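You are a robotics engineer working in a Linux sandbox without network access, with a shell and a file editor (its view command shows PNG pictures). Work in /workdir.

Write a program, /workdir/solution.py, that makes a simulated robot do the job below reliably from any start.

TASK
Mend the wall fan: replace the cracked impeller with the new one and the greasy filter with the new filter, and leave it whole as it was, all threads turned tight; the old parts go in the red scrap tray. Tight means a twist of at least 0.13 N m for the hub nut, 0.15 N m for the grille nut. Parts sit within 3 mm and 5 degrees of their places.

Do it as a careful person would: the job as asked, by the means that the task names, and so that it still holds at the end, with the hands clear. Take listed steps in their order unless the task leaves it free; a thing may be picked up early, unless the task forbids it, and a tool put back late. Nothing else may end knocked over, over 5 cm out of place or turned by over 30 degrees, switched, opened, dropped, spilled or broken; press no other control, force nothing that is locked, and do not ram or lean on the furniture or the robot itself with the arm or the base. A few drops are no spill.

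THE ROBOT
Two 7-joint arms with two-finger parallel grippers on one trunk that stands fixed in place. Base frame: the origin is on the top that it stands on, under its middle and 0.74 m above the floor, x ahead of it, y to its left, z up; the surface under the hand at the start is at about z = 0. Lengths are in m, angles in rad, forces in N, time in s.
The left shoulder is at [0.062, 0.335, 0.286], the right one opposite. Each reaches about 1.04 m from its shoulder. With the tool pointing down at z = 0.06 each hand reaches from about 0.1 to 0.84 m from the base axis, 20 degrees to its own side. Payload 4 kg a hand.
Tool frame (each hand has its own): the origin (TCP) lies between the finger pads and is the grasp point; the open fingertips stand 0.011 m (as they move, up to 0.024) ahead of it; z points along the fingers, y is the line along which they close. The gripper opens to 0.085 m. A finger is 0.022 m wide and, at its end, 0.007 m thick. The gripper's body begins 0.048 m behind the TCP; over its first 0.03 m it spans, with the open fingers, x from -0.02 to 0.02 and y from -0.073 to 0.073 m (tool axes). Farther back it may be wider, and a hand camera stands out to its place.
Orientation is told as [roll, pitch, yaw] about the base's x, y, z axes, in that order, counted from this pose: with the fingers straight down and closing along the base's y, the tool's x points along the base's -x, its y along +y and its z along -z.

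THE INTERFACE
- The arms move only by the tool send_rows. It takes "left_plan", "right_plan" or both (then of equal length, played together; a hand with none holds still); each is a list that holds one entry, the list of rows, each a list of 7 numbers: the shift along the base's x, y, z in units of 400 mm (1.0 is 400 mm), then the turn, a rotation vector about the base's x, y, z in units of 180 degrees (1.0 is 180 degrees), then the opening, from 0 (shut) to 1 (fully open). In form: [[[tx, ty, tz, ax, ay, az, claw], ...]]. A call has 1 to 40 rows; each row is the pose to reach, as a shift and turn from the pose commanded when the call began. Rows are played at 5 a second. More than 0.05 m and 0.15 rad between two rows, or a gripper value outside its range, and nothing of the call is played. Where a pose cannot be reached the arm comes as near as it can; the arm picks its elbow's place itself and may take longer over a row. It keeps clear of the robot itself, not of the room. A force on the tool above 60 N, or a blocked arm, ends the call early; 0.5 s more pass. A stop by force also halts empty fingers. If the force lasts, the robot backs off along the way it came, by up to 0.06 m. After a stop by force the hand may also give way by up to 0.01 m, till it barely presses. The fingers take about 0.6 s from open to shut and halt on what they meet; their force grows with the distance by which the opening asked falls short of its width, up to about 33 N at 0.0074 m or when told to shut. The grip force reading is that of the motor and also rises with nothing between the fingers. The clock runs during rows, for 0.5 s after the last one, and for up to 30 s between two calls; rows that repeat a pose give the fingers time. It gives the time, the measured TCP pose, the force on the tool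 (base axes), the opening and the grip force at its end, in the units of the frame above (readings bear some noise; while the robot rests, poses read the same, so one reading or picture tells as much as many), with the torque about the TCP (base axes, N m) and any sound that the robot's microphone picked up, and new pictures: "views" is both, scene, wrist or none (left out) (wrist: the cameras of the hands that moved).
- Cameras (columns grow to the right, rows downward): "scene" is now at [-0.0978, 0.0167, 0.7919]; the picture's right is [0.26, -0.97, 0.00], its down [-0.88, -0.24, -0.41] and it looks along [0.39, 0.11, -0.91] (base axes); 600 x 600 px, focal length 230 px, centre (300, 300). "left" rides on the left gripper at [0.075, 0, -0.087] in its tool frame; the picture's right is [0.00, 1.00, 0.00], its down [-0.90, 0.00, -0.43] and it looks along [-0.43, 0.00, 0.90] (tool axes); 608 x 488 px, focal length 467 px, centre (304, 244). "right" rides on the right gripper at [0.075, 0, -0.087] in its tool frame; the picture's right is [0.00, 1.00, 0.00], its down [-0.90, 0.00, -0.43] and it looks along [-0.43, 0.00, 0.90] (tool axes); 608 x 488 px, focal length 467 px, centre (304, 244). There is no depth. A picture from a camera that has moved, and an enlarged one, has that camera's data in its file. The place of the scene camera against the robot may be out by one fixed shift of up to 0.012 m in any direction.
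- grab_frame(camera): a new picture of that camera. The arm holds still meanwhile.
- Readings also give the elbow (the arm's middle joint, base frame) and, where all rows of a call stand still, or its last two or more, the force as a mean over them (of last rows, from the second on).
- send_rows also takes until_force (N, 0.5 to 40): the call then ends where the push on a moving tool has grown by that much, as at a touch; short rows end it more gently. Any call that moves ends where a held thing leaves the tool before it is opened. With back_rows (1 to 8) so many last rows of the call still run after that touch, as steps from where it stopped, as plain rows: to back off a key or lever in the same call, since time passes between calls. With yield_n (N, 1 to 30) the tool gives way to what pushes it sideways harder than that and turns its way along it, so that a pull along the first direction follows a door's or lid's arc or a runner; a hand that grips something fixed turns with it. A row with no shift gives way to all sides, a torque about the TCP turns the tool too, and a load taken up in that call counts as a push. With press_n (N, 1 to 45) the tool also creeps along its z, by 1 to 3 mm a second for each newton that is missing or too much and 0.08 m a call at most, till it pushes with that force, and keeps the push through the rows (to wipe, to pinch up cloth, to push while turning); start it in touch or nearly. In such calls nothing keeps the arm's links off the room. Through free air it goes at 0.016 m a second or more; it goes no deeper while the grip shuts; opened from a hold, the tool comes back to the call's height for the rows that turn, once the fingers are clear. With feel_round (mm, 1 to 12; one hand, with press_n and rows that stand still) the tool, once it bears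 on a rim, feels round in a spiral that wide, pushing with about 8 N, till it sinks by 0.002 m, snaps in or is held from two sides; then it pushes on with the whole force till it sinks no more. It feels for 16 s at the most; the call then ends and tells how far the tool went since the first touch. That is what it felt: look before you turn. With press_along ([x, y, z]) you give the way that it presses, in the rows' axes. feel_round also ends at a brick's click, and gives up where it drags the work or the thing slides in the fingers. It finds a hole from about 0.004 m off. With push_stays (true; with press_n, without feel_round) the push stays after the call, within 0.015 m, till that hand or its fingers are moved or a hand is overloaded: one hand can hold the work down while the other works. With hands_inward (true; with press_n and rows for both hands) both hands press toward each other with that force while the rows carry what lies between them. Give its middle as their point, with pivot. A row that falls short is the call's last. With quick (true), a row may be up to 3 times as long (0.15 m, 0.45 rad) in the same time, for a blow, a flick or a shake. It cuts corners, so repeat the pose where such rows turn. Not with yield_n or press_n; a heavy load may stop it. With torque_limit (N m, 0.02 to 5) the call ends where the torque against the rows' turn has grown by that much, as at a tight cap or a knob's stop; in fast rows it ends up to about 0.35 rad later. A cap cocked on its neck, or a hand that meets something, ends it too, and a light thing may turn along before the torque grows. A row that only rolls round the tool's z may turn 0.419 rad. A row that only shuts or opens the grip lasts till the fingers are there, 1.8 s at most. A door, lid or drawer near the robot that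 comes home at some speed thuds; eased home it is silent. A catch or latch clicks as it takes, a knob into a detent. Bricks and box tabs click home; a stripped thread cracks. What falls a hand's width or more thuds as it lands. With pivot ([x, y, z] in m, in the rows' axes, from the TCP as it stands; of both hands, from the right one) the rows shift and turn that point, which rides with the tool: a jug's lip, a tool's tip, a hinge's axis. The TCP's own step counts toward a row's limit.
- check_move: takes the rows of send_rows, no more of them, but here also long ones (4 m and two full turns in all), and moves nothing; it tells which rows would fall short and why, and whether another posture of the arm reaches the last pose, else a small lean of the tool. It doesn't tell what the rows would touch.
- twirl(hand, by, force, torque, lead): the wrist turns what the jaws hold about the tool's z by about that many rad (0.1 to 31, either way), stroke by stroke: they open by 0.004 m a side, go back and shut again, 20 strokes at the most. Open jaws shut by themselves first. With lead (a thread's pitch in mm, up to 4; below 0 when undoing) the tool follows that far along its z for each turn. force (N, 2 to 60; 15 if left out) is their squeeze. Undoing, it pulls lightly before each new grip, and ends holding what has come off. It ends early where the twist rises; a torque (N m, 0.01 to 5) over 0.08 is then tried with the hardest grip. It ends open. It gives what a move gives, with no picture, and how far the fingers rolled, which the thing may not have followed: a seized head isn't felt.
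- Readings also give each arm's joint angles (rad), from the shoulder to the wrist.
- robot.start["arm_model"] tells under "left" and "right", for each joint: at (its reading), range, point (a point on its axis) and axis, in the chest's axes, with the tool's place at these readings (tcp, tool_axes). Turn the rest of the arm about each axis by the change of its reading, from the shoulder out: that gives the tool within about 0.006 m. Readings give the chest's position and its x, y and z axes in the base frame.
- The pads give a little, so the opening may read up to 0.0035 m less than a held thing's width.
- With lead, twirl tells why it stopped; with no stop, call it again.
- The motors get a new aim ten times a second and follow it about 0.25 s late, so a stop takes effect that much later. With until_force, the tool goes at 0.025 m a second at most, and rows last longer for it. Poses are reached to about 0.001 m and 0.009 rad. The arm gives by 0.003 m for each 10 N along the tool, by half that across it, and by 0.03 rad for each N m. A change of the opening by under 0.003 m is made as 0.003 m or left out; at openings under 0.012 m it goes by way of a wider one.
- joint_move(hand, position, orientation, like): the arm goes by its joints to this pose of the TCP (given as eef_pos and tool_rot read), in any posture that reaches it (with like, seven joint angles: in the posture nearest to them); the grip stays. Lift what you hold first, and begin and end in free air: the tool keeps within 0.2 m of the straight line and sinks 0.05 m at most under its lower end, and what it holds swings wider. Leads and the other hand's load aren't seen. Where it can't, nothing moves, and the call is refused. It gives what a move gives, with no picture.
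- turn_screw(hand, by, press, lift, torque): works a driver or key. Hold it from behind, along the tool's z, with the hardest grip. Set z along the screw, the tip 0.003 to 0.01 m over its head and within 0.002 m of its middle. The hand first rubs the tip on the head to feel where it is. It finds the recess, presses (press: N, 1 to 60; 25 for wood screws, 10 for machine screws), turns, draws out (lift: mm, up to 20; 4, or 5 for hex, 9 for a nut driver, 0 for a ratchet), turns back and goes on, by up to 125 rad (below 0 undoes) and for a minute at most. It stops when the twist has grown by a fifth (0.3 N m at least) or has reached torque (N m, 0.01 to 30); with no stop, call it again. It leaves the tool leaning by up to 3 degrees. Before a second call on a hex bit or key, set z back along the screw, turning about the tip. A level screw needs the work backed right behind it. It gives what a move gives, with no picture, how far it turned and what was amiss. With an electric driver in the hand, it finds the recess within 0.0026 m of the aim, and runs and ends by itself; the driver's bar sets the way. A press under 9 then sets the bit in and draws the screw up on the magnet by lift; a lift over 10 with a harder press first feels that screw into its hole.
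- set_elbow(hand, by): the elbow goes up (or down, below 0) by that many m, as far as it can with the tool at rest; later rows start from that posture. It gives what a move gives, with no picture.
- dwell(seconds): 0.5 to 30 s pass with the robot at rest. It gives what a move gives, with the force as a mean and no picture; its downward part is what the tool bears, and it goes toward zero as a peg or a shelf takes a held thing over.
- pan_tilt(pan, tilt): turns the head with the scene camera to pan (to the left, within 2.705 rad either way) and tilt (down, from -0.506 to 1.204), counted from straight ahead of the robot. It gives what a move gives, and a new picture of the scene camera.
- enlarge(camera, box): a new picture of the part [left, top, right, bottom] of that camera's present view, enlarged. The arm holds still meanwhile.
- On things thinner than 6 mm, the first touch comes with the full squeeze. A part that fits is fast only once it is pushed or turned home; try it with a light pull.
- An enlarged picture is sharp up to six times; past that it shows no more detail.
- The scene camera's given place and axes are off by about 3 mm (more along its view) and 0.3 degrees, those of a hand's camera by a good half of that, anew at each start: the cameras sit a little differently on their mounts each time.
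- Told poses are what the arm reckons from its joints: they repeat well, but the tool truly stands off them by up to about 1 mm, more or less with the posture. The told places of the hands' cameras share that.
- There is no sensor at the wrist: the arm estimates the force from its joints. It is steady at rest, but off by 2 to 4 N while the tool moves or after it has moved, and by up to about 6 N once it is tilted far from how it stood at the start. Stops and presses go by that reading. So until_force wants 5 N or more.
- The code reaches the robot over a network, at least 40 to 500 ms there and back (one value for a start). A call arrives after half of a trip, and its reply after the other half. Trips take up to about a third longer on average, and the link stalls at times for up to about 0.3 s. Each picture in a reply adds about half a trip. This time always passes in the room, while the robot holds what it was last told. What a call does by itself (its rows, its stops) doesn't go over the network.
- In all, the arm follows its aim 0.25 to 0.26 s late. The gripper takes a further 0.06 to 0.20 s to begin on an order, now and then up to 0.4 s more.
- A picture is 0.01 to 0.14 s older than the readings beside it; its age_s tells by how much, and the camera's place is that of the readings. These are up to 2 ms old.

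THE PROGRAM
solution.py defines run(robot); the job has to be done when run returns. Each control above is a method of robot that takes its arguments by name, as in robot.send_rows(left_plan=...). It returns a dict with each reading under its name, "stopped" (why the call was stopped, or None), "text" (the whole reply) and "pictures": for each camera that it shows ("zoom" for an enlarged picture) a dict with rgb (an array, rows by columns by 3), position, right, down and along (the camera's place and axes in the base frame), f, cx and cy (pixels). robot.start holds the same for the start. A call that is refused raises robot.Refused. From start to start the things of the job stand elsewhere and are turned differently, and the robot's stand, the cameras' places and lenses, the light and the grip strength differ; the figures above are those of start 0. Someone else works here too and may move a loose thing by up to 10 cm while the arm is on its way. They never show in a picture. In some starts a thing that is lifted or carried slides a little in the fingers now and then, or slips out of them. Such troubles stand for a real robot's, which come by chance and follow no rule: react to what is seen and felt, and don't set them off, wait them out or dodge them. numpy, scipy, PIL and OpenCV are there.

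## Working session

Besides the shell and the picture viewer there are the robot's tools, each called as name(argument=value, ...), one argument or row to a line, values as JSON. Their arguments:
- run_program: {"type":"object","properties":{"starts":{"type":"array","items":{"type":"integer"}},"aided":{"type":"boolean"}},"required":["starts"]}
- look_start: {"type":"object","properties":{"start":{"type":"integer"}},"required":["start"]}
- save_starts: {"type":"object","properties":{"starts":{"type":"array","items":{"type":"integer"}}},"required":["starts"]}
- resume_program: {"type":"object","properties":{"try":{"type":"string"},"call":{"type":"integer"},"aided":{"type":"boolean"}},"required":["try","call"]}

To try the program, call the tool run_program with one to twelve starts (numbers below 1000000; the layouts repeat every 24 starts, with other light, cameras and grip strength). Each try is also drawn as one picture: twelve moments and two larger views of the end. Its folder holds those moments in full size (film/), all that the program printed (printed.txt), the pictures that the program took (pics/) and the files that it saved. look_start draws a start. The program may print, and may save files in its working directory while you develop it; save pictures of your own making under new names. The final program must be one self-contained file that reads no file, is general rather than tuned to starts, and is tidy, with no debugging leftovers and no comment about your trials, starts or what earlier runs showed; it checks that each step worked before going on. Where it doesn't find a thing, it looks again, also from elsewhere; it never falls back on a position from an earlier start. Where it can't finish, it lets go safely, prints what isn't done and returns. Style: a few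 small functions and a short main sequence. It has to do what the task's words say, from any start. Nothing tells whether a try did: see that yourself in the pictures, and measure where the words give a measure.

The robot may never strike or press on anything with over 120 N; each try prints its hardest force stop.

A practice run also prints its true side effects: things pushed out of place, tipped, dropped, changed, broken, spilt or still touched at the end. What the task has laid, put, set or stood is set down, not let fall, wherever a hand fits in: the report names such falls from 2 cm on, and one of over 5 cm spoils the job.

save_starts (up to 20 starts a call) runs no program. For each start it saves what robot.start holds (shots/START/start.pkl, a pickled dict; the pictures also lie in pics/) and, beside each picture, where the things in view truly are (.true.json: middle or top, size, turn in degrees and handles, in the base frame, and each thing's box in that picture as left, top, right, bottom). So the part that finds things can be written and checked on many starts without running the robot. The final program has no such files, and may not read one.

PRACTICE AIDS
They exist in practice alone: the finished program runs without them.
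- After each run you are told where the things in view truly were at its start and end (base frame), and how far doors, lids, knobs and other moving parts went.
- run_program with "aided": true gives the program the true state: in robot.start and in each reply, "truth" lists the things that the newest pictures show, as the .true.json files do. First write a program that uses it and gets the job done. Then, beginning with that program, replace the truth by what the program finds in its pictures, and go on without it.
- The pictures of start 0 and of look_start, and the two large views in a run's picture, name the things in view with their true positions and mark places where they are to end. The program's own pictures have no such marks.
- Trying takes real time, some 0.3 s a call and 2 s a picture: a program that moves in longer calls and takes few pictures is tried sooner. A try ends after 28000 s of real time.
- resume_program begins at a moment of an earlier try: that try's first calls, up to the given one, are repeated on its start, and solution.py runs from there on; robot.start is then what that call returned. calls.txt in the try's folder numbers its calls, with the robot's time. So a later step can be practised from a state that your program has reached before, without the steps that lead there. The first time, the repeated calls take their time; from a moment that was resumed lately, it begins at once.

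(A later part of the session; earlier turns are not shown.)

View /tmp/a.png

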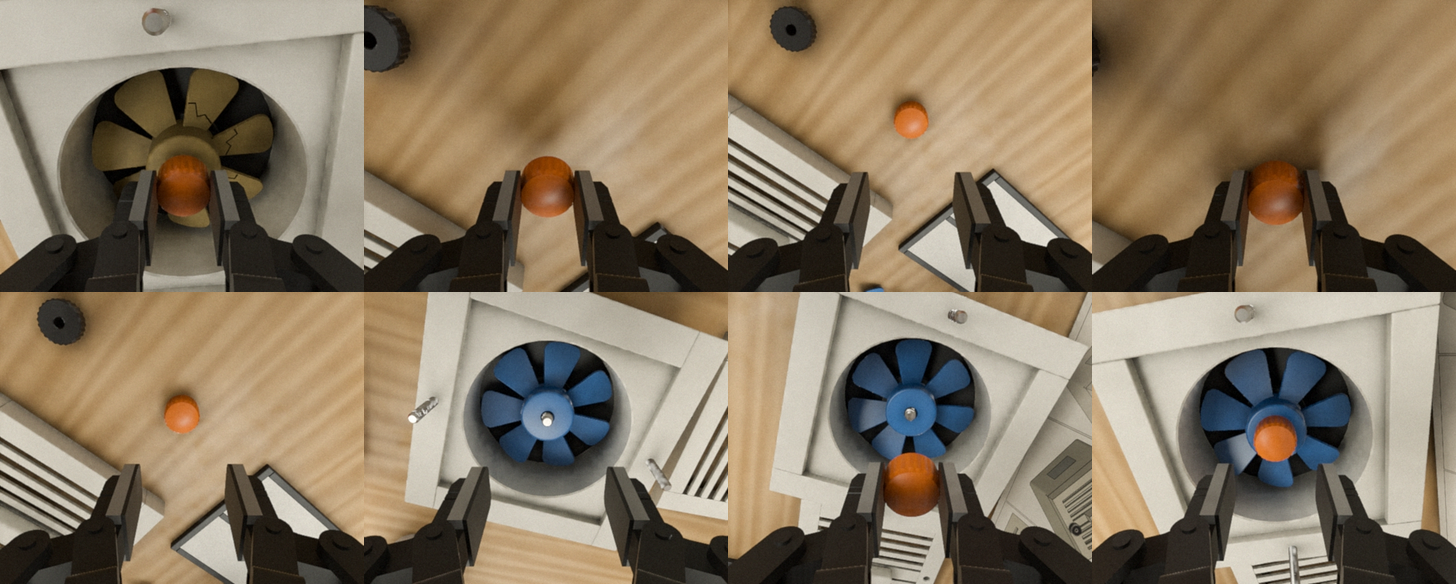

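run_program(
  starts=[108,109,110,111,112,113,114,115,116,117,118,119],
)

```text
start 108: the program ran to its end; ended at 1676 s after 470 calls; force stops 0; side effects: none; picture: runs/067_start108/film.png
truly, at the start (base frame, m): fan housing middle [0.275, 0.365, 0.055], turned -119.0 degrees; new impeller middle [0.131, 0.198, 0.012], turned 79.0 degrees; new filter middle [0.167, 0.014, 0.011], turned -135.0 degrees; fan grille middle [0.275, 0.365, 0.097], turned -119.0 degrees; grille nut middle [0.311, 0.429, 0.107], turned -119.0 degrees; grille nut middle [0.239, 0.3, 0.107], turned -119.0 degrees; greasy filter middle [0.275, 0.365, 0.083], turned -119.0 degrees; red scrap tray top [0.566, 0.481, 0.004], turned -135.0 degrees; leaflet middle [0.598, 0.123, 0.133], turned -135.0 degrees; red scrap tray middle [0.566, 0.481, 0.013], turned -135.0 degrees
truly, at the end (base frame, m): fan housing middle [0.274, 0.364, 0.055], turned -119.0 degrees; new filter middle [0.274, 0.365, 0.083], turned -119.0 degrees; fan grille middle [0.274, 0.365, 0.097], turned -119.0 degrees; grille nut middle [0.31, 0.429, 0.107], turned 5.0 degrees; grille nut middle [0.238, 0.3, 0.107], turned -3.0 degrees; cracked impeller middle [0.611, 0.525, 0.016], turned -56.0 degrees; greasy filter middle [0.52, 0.435, 0.015], turned -45.0 degrees; red scrap tray top [0.566, 0.481, 0.004], turned -135.0 degrees
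The fan is mended.

start 109: the program ran to its end; ended at 1748 s after 458 calls; force stops 0; side effects: none; picture: runs/067_start109/film.png
truly, at the start (base frame, m): fan housing middle [0.252, 0.4, 0.055], turned -132.0 degrees; new impeller middle [0.193, 0.078, 0.012], turned 143.0 degrees; new filter middle [0.107, -0.097, 0.011], turned -73.0 degrees; fan grille middle [0.252, 0.4, 0.097], turned -132.0 degrees; grille nut middle [0.301, 0.455, 0.107], turned -132.0 degrees; grille nut middle [0.202, 0.344, 0.107], turned -132.0 degrees; greasy filter middle [0.252, 0.4, 0.083], turned -132.0 degrees; red scrap tray top [0.566, 0.481, 0.004], turned -135.0 degrees; red scrap tray middle [0.566, 0.481, 0.013], turned -135.0 degrees; leaflet middle [0.554, 0.172, 0.133], turned -138.0 degrees
truly, at the end (base frame, m): fan housing middle [0.255, 0.4, 0.055], turned -132.0 degrees; new filter middle [0.255, 0.401, 0.083], turned 48.0 degrees; fan grille middle [0.254, 0.4, 0.097], turned -132.0 degrees; grille nut middle [0.304, 0.456, 0.107], turned 32.0 degrees; grille nut middle [0.205, 0.345, 0.107], turned -41.0 degrees; cracked impeller middle [0.613, 0.525, 0.016], turned -17.0 degrees; greasy filter middle [0.521, 0.436, 0.015], turned -45.0 degrees; red scrap tray top [0.566, 0.481, 0.004], turned -135.0 degrees
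The fan is mended.

start 110: the program ran to its end; ended at 1623 s after 482 calls; force stops 0; side effects: none; picture: runs/067_start110/film.png
truly, at the start (base frame, m): fan housing middle [0.248, 0.414, 0.055], turned -117.0 degrees; new impeller middle [0.126, 0.162, 0.012], turned -26.0 degrees; new filter middle [0.155, -0.034, 0.011], turned 129.0 degrees; fan grille middle [0.248, 0.414, 0.097], turned -117.0 degrees; grille nut middle [0.281, 0.48, 0.107], turned -117.0 degrees; grille nut middle [0.214, 0.348, 0.107], turned -117.0 degrees; greasy filter middle [0.248, 0.414, 0.083], turned -117.0 degrees; red scrap tray top [0.566, 0.481, 0.004], turned -135.0 degrees; leaflet middle [0.549, 0.167, 0.133], turned -131.0 degrees; red scrap tray middle [0.566, 0.481, 0.013], turned -135.0 degrees
truly, at the end (base frame, m): fan housing middle [0.246, 0.413, 0.055], turned -117.0 degrees; new filter middle [0.246, 0.412, 0.083], turned -117.0 degrees; fan grille middle [0.246, 0.413, 0.097], turned -117.0 degrees; grille nut middle [0.28, 0.479, 0.107], turned 19.0 degrees; grille nut middle [0.213, 0.347, 0.107], turned -1.0 degrees; cracked impeller middle [0.604, 0.532, 0.016], turned -36.0 degrees; greasy filter middle [0.52, 0.436, 0.015], turned -45.0 degrees; red scrap tray top [0.566, 0.481, 0.004], turned -135.0 degrees
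Trouble: there is nothing between the fingers
The fan is mended.

start 111: the program ran to its end; ended at 1599 s after 455 calls; force stops 0; side effects: none; picture: runs/067_start111/film.png
truly, at the start (base frame, m): fan housing middle [0.301, 0.288, 0.055], turned -95.0 degrees; new impeller middle [0.162, -0.027, 0.012], turned -98.0 degrees; new filter middle [0.079, 0.143, 0.011], turned 70.0 degrees; fan grille middle [0.301, 0.288, 0.097], turned -95.0 degrees; grille nut middle [0.308, 0.362, 0.107], turned -95.0 degrees; grille nut middle [0.295, 0.214, 0.107], turned -95.0 degrees; greasy filter middle [0.301, 0.288, 0.083], turned -95.0 degrees; red scrap tray top [0.566, 0.481, 0.004], turned -135.0 degrees; leaflet middle [0.574, 0.13, 0.133], turned -146.0 degrees; red scrap tray middle [0.566, 0.481, 0.013], turned -135.0 degrees
truly, at the end (base frame, m): fan housing middle [0.312, 0.274, 0.055], turned -96.0 degrees; new filter middle [0.31, 0.273, 0.083], turned -96.0 degrees; fan grille middle [0.312, 0.274, 0.097], turned -96.0 degrees; grille nut middle [0.319, 0.347, 0.107], turned 21.0 degrees; grille nut middle [0.304, 0.2, 0.107], turned 169.0 degrees; cracked impeller middle [0.611, 0.525, 0.016], turned -8.0 degrees; greasy filter middle [0.519, 0.434, 0.015], turned -45.0 degrees; red scrap tray top [0.566, 0.481, 0.004], turned -135.0 degrees
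The fan is mended.

start 112: the program ran to its end; ended at 2240 s after 536 calls; force stops 0; side effects: none; picture: runs/067_start112/film.png
truly, at the start (base frame, m): fan housing middle [0.17, 0.152, 0.055], turned -120.0 degrees; new impeller middle [0.297, -0.072, 0.012], turned 4.0 degrees; new filter middle [0.23, -0.244, 0.011], turned 167.0 degrees; fan grille middle [0.17, 0.152, 0.097], turned -120.0 degrees; grille nut middle [0.207, 0.216, 0.107], turned -120.0 degrees; grille nut middle [0.132, 0.088, 0.107], turned -120.0 degrees; greasy filter middle [0.17, 0.152, 0.083], turned -120.0 degrees; red scrap tray top [0.26, 0.44, 0.004], turned -90.0 degrees; leaflet middle [0.484, 0.243, 0.133], turned -86.0 degrees; red scrap tray middle [0.26, 0.44, 0.013], turned -90.0 degrees
truly, at the end (base frame, m): fan housing middle [0.17, 0.15, 0.055], turned -120.0 degrees; new filter middle [0.17, 0.152, 0.083], turned -120.0 degrees; fan grille middle [0.17, 0.151, 0.097], turned -120.0 degrees; grille nut middle [0.207, 0.214, 0.107], turned 51.0 degrees; grille nut middle [0.132, 0.087, 0.107], turned 85.0 degrees; cracked impeller middle [0.261, 0.376, 0.016], turned -58.0 degrees; greasy filter middle [0.259, 0.503, 0.015], turned 0.0 degrees; red scrap tray top [0.26, 0.44, 0.004], turned -90.0 degrees
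Trouble: the grille nut does not sit right
The fan is mended.

start 113: the program ran to its end; ended at 1567 s after 468 calls; force stops 0; side effects: none; picture: runs/067_start113/film.png
truly, at the start (base frame, m): fan housing middle [0.164, 0.068, 0.055], turned -90.0 degrees; new impeller middle [0.315, -0.123, 0.012], turned 103.0 degrees; new filter middle [0.274, -0.283, 0.011], turned 6.0 degrees; fan grille middle [0.164, 0.068, 0.097], turned -90.0 degrees; grille nut middle [0.164, 0.142, 0.107], turned -90.0 degrees; grille nut middle [0.163, -0.006, 0.107], turned -90.0 degrees; greasy filter middle [0.164, 0.068, 0.083], turned -90.0 degrees; red scrap tray top [0.26, 0.34, 0.004], turned -90.0 degrees; leaflet middle [0.505, 0.051, 0.133], turned -89.0 degrees; red scrap tray middle [0.26, 0.34, 0.013], turned -90.0 degrees
truly, at the end (base frame, m): fan housing middle [0.164, 0.071, 0.055], turned -90.0 degrees; new filter middle [0.164, 0.07, 0.083], turned -90.0 degrees; fan grille middle [0.165, 0.07, 0.097], turned -90.0 degrees; grille nut middle [0.165, 0.145, 0.107], turned 57.0 degrees; grille nut middle [0.164, -0.003, 0.107], turned 23.0 degrees; cracked impeller middle [0.26, 0.275, 0.016], turned -41.0 degrees; greasy filter middle [0.259, 0.403, 0.015], turned 0.0 degrees; red scrap tray top [0.26, 0.34, 0.004], turned -90.0 degrees
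The fan is mended.

start 114: the program ran to its end; ended at 1572 s after 463 calls; force stops 0; side effects: none; picture: runs/067_start114/film.png
truly, at the start (base frame, m): fan housing middle [0.282, 0.369, 0.055], turned -151.0 degrees; new impeller middle [0.341, 0.146, 0.012], turned -137.0 degrees; new filter middle [0.131, -0.061, 0.011], turned 32.0 degrees; fan grille middle [0.282, 0.369, 0.097], turned -151.0 degrees; grille nut middle [0.347, 0.405, 0.107], turned -151.0 degrees; grille nut middle [0.218, 0.333, 0.107], turned -151.0 degrees; greasy filter middle [0.282, 0.369, 0.083], turned -151.0 degrees; red scrap tray top [0.566, 0.481, 0.004], turned -135.0 degrees; leaflet middle [0.574, 0.099, 0.133], turned -130.0 degrees; red scrap tray middle [0.566, 0.481, 0.013], turned -135.0 degrees
truly, at the end (base frame, m): fan housing middle [0.284, 0.371, 0.055], turned -151.0 degrees; new filter middle [0.285, 0.371, 0.083], turned 30.0 degrees; fan grille middle [0.284, 0.371, 0.097], turned -151.0 degrees; grille nut middle [0.349, 0.407, 0.107], turned -28.0 degrees; grille nut middle [0.22, 0.334, 0.107], turned -14.0 degrees; cracked impeller middle [0.606, 0.532, 0.016], turned -34.0 degrees; greasy filter middle [0.521, 0.435, 0.015], turned -45.0 degrees; red scrap tray top [0.566, 0.481, 0.004], turned -135.0 degrees
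The fan is mended.

start 115: the program ran to its end; ended at 1687 s after 509 calls; force stops 0; side effects: none; picture: runs/067_start115/film.png
truly, at the start (base frame, m): fan housing middle [0.303, 0.354, 0.055], turned -131.0 degrees; new impeller middle [0.137, 0.136, 0.012], turned 148.0 degrees; new filter middle [0.138, -0.107, 0.011], turned -105.0 degrees; fan grille middle [0.303, 0.354, 0.097], turned -131.0 degrees; grille nut middle [0.352, 0.41, 0.107], turned -131.0 degrees; grille nut middle [0.254, 0.298, 0.107], turned -131.0 degrees; greasy filter middle [0.303, 0.354, 0.083], turned -131.0 degrees; red scrap tray top [0.566, 0.481, 0.004], turned -135.0 degrees; leaflet middle [0.479, 0.093, 0.133], turned -137.0 degrees; red scrap tray middle [0.566, 0.481, 0.013], turned -135.0 degrees
truly, at the end (base frame, m): fan housing middle [0.303, 0.355, 0.055], turned -131.0 degrees; new filter middle [0.303, 0.354, 0.083], turned -131.0 degrees; fan grille middle [0.304, 0.355, 0.097], turned -131.0 degrees; grille nut middle [0.352, 0.411, 0.107], turned -54.0 degrees; grille nut middle [0.255, 0.299, 0.107], turned -15.0 degrees; cracked impeller middle [0.613, 0.525, 0.016], turned -55.0 degrees; greasy filter middle [0.521, 0.435, 0.015], turned -135.0 degrees; red scrap tray top [0.566, 0.481, 0.004], turned -135.0 degrees
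The fan is mended.

start 116: the program ran to its end; ended at 1204 s after 386 calls; force stops 0; side effects: none; picture: runs/067_start116/film.png
truly, at the start (base frame, m): fan housing middle [0.167, 0.147, 0.055], turned -59.0 degrees; new impeller middle [0.052, -0.127, 0.012], turned 66.0 degrees; new filter middle [0.346, -0.229, 0.011], turned 38.0 degrees; fan grille middle [0.167, 0.147, 0.097], turned -59.0 degrees; grille nut middle [0.128, 0.211, 0.107], turned -59.0 degrees; grille nut middle [0.206, 0.084, 0.107], turned -59.0 degrees; greasy filter middle [0.167, 0.147, 0.083], turned -59.0 degrees; red scrap tray top [0.26, 0.44, 0.004], turned -90.0 degrees; leaflet middle [0.525, 0.171, 0.133], turned -88.0 degrees; red scrap tray middle [0.26, 0.44, 0.013], turned -90.0 degrees
truly, at the end (base frame, m): fan housing middle [0.211, 0.053, 0.055], turned -59.0 degrees; new filter middle [0.211, 0.053, 0.083], turned 122.0 degrees; fan grille middle [0.21, 0.053, 0.097], turned -59.0 degrees; grille nut middle [0.137, -0.022, 0.008], turned -29.0 degrees; grille nut middle [0.262, -0.125, 0.008], turned -40.0 degrees; cracked impeller middle [0.261, 0.377, 0.016], turned 15.0 degrees; greasy filter middle [0.259, 0.505, 0.015], turned 0.0 degrees; red scrap tray top [0.26, 0.44, 0.004], turned -90.0 degrees
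Trouble: there is nothing between the fingers
Trouble: there is no way to grip the grille nut
Trouble: there is no way to grip the grille nut
Trouble: there is no way to grip the grille nut
Trouble: there is no way to grip the grille nut
Trouble: there is no way to grip the grille nut
Not done: tighten the first grille nut; tighten the second grille nut; put the fan back

start 117: the program ran to its end; ended at 1738 s after 470 calls; force stops 0; side effects: none; picture: runs/067_start117/film.png
truly, at the start (base frame, m): fan housing middle [0.149, 0.174, 0.055], turned -88.0 degrees; new impeller middle [0.264, -0.013, 0.012], turned -7.0 degrees; new filter middle [0.203, -0.236, 0.011], turned -66.0 degrees; fan grille middle [0.149, 0.174, 0.097], turned -88.0 degrees; grille nut middle [0.147, 0.248, 0.107], turned -88.0 degrees; grille nut middle [0.152, 0.1, 0.107], turned -88.0 degrees; greasy filter middle [0.149, 0.174, 0.083], turned -88.0 degrees; red scrap tray top [0.26, 0.49, 0.004], turned -90.0 degrees; leaflet middle [0.521, 0.159, 0.133], turned -95.0 degrees; red scrap tray middle [0.26, 0.49, 0.013], turned -90.0 degrees
truly, at the end (base frame, m): fan housing middle [0.15, 0.174, 0.055], turned -88.0 degrees; new filter middle [0.15, 0.173, 0.083], turned -88.0 degrees; fan grille middle [0.15, 0.174, 0.097], turned -88.0 degrees; grille nut middle [0.147, 0.248, 0.107], turned 64.0 degrees; grille nut middle [0.153, 0.1, 0.107], turned 52.0 degrees; cracked impeller middle [0.27, 0.425, 0.016], turned -38.0 degrees; greasy filter middle [0.261, 0.554, 0.015], turned 0.0 degrees; red scrap tray top [0.26, 0.49, 0.004], turned -90.0 degrees
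The fan is mended.

start 118: the program ran to its end; ended at 1662 s after 512 calls; force stops 0; side effects: none; picture: runs/067_start118/film.png
truly, at the start (base frame, m): fan housing middle [0.065, 0.166, 0.055], turned -84.0 degrees; new impeller middle [0.184, -0.033, 0.012], turned -148.0 degrees; new filter middle [0.191, -0.226, 0.011], turned -171.0 degrees; fan grille middle [0.065, 0.166, 0.097], turned -84.0 degrees; grille nut middle [0.058, 0.24, 0.107], turned -84.0 degrees; grille nut middle [0.072, 0.093, 0.107], turned -84.0 degrees; greasy filter middle [0.065, 0.166, 0.083], turned -84.0 degrees; red scrap tray top [0.26, 0.34, 0.004], turned -90.0 degrees; leaflet middle [0.511, -0.001, 0.133], turned -98.0 degrees; red scrap tray middle [0.26, 0.34, 0.013], turned -90.0 degrees
truly, at the end (base frame, m): fan housing middle [0.064, 0.164, 0.055], turned -85.0 degrees; new filter middle [0.064, 0.164, 0.083], turned -85.0 degrees; fan grille middle [0.064, 0.163, 0.097], turned -85.0 degrees; grille nut middle [0.057, 0.237, 0.107], turned 90.0 degrees; grille nut middle [0.071, 0.09, 0.107], turned 52.0 degrees; cracked impeller middle [0.249, 0.403, 0.016], turned -35.0 degrees; greasy filter middle [0.26, 0.275, 0.015], turned -180.0 degrees; red scrap tray top [0.26, 0.34, 0.004], turned -90.0 degrees
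Trouble: there is nothing between the fingers
Trouble: something is in the way of the grille
The fan is mended.

start 119: the program ran to its end; ended at 2120 s after 557 calls; force stops 0; side effects: none; picture: runs/067_start119/film.png
truly, at the start (base frame, m): fan housing middle [0.238, 0.263, 0.055], turned -104.0 degrees; new impeller middle [0.185, 0.039, 0.012], turned 85.0 degrees; new filter middle [0.12, -0.122, 0.011], turned 178.0 degrees; fan grille middle [0.238, 0.263, 0.097], turned -104.0 degrees; grille nut middle [0.257, 0.334, 0.107], turned -104.0 degrees; grille nut middle [0.22, 0.191, 0.107], turned -104.0 degrees; greasy filter middle [0.238, 0.263, 0.083], turned -104.0 degrees; red scrap tray top [0.26, 0.54, 0.004], turned -90.0 degrees; leaflet middle [0.536, 0.178, 0.133], turned -84.0 degrees; red scrap tray middle [0.26, 0.54, 0.013], turned -90.0 degrees
truly, at the end (base frame, m): fan housing middle [0.24, 0.262, 0.055], turned -104.0 degrees; new filter middle [0.239, 0.263, 0.083], turned -104.0 degrees; fan grille middle [0.239, 0.262, 0.097], turned -105.0 degrees; grille nut middle [0.258, 0.334, 0.107], turned 4.0 degrees; grille nut middle [0.221, 0.191, 0.107], turned 86.0 degrees; cracked impeller middle [0.271, 0.476, 0.016], turned 16.0 degrees; greasy filter middle [0.26, 0.603, 0.015], turned 0.0 degrees; red scrap tray top [0.26, 0.54, 0.004], turned -90.0 degrees
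Trouble: the hub nut does not sit right
The fan is mended.
```

```bash
cd /workdir && md5sum solution.py keep/v5.py && wc -l solution.py && ls; ls -d */ | head -50; grep -n "open(\|pickle\|truth\|imwrite\|start [0-9]" solution.py | head
```

```text
1ccf7603d3fd8f774c7b2c9b72c2ea42  solution.py
1ccf7603d3fd8f774c7b2c9b72c2ea42  keep/v5.py
1437 solution.py
dev
keep
pics
runs
shots
solution.py
src
start0
dev/
keep/
pics/
runs/
shots/
src/
start0/
```

```bash
cd /workdir && d=$(find . -maxdepth 3 -type d -name '067*' | sort); echo "$d"; for s in 112 116 119; do p=$(find . -maxdepth 3 -type d -name "067*start$s"); echo "== $p"; ls $p; cat $p/printed.txt; done
```

```text
./runs/067_start108
./runs/067_start109
./runs/067_start110
./runs/067_start111
./runs/067_start112
./runs/067_start113
./runs/067_start114
./runs/067_start115
./runs/067_start116
./runs/067_start117
./runs/067_start118
./runs/067_start119
== ./runs/067_start112
calls.txt
film
film.png
pics
printed.txt
solution.py
Trouble: the grille nut does not sit right
The fan is mended.
== ./runs/067_start116
calls.txt
film
film.png
pics
printed.txt
solution.py
Trouble: there is nothing between the fingers
Trouble: there is no way to grip the grille nut
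Trouble: there is no way to grip the grille nut
Trouble: there is no way to grip the grille nut
Trouble: there is no way to grip the grille nut
Trouble: there is no way to grip the grille nut
Not done: tighten the first grille nut; tighten the second grille nut; put the fan back
== ./runs/067_start119
calls.txt
film
film.png
pics
printed.txt
solution.py
Trouble: the hub nut does not sit right
The fan is mended.
```

View /workdir/runs/067_start116/film.png

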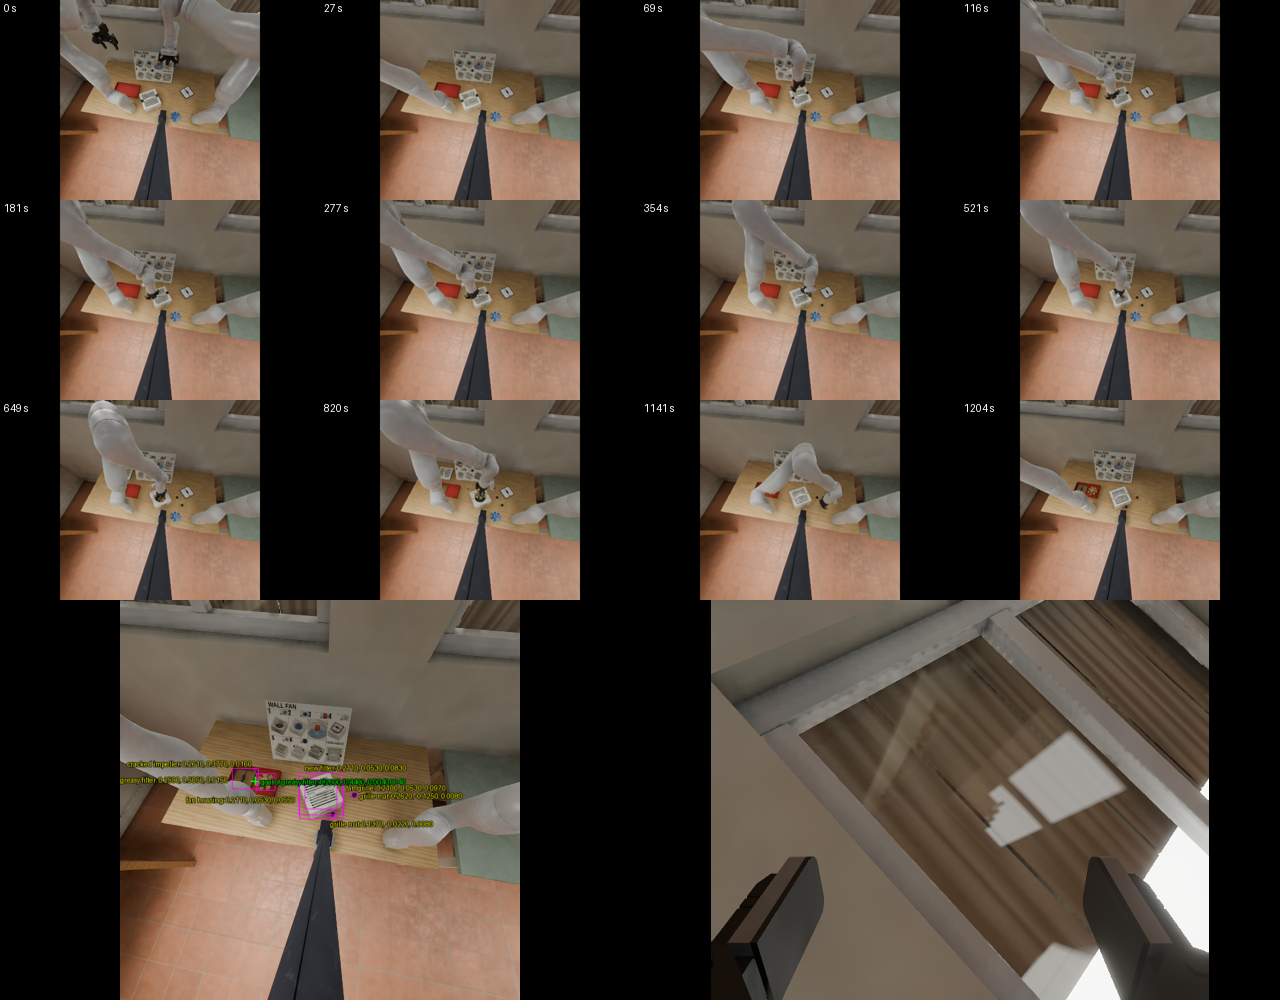

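```bash
cd /workdir && ls runs/067_start116/pics | tail -60; tail -70 runs/067_start116/calls.txt | cut -c1-200
```

```text
295_left.json
295_left.png
301_left.json
301_left.png
304_left.json
304_left.png
308_left.json
308_left.png
310_left.json
310_left.png
314_left.json
314_left.png
345_left.json
345_left.png
348_left.json
348_left.png
350_left.json
350_left.png
354_left.json
354_left.png
356_left.json
356_left.png
360_left.json
360_left.png
365_left.json
365_left.png
367_left.json
367_left.png
372_left.json
372_left.png
376_left.json
376_left.png
378_left.json
378_left.png
384_left.json
384_left.png
389_left.json
389_left.png
391_left.json
391_left.png
395_left.json
395_left.png
398_left.json
398_left.png
404_left.json
404_left.png
406_left.json
406_left.png
410_left.json
410_left.png
411_left.json
411_left.png
414_left.json
414_left.png
417_left.json
417_left.png
420_left.json
420_left.png
423_left.json
423_left.png
317 1089.6 s send_rows
318 1091.2 s send_rows
319 1091.2 s grab_frame
320 1093.2 s send_rows
321 1093.2 s grab_frame
322 1096.9 s send_rows
323 1099.4 s send_rows
324 1100.8 s joint_move
325 1103.0 s joint_move
326 1103.1 s grab_frame
327 1105.0 s send_rows
328 1105.8 s send_rows
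329 1110.0 s send_rows
330 1110.0 s grab_frame
331 1111.5 s send_rows
332 1111.5 s grab_frame
333 1112.8 s send_rows
334 1116.1 s send_rows
335 1119.5 s send_rows
336 1121.1 s joint_move
337 1122.6 s joint_move
338 1122.7 s grab_frame
339 1123.8 s send_rows
340 1127.6 s send_rows
341 1128.6 s send_rows
342 1130.2 s send_rows
343 1130.3 s grab_frame
344 1133.5 s send_rows
345 1133.6 s grab_frame
346 1135.0 s send_rows
347 1135.8 s send_rows
348 1139.9 s send_rows
349 1140.0 s grab_frame
350 1141.2 s send_rows
351 1141.3 s grab_frame
352 1142.5 s send_rows
353 1144.9 s send_rows
354 1145.9 s send_rows
355 1146.7 s send_rows
356 1148.3 s send_rows
357 1148.3 s grab_frame
358 1151.8 s send_rows
359 1151.8 s grab_frame
360 1157.9 s send_rows
361 1160.4 s send_rows
362 1162.2 s joint_move
363 1162.2 s grab_frame
364 1165.3 s grab_frame
365 1168.2 s send_rows
366 1168.9 s send_rows
367 1169.1 s grab_frame
368 1172.1 s send_rows
369 1172.9 s send_rows
370 1173.1 s grab_frame
371 1175.5 s send_rows
372 1176.3 s send_rows
373 1176.7 s grab_frame
374 1179.1 s send_rows
375 1179.8 s send_rows
376 1180.0 s grab_frame
377 1182.6 s send_rows
378 1183.4 s send_rows
379 1186.7 s send_rows
380 1189.3 s send_rows
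381 1191.1 s joint_move
382 1192.9 s joint_move
383 1195.6 s send_rows
384 1199.2 s send_rows
385 1201.7 s joint_move
386 1204.0 s joint_move
```

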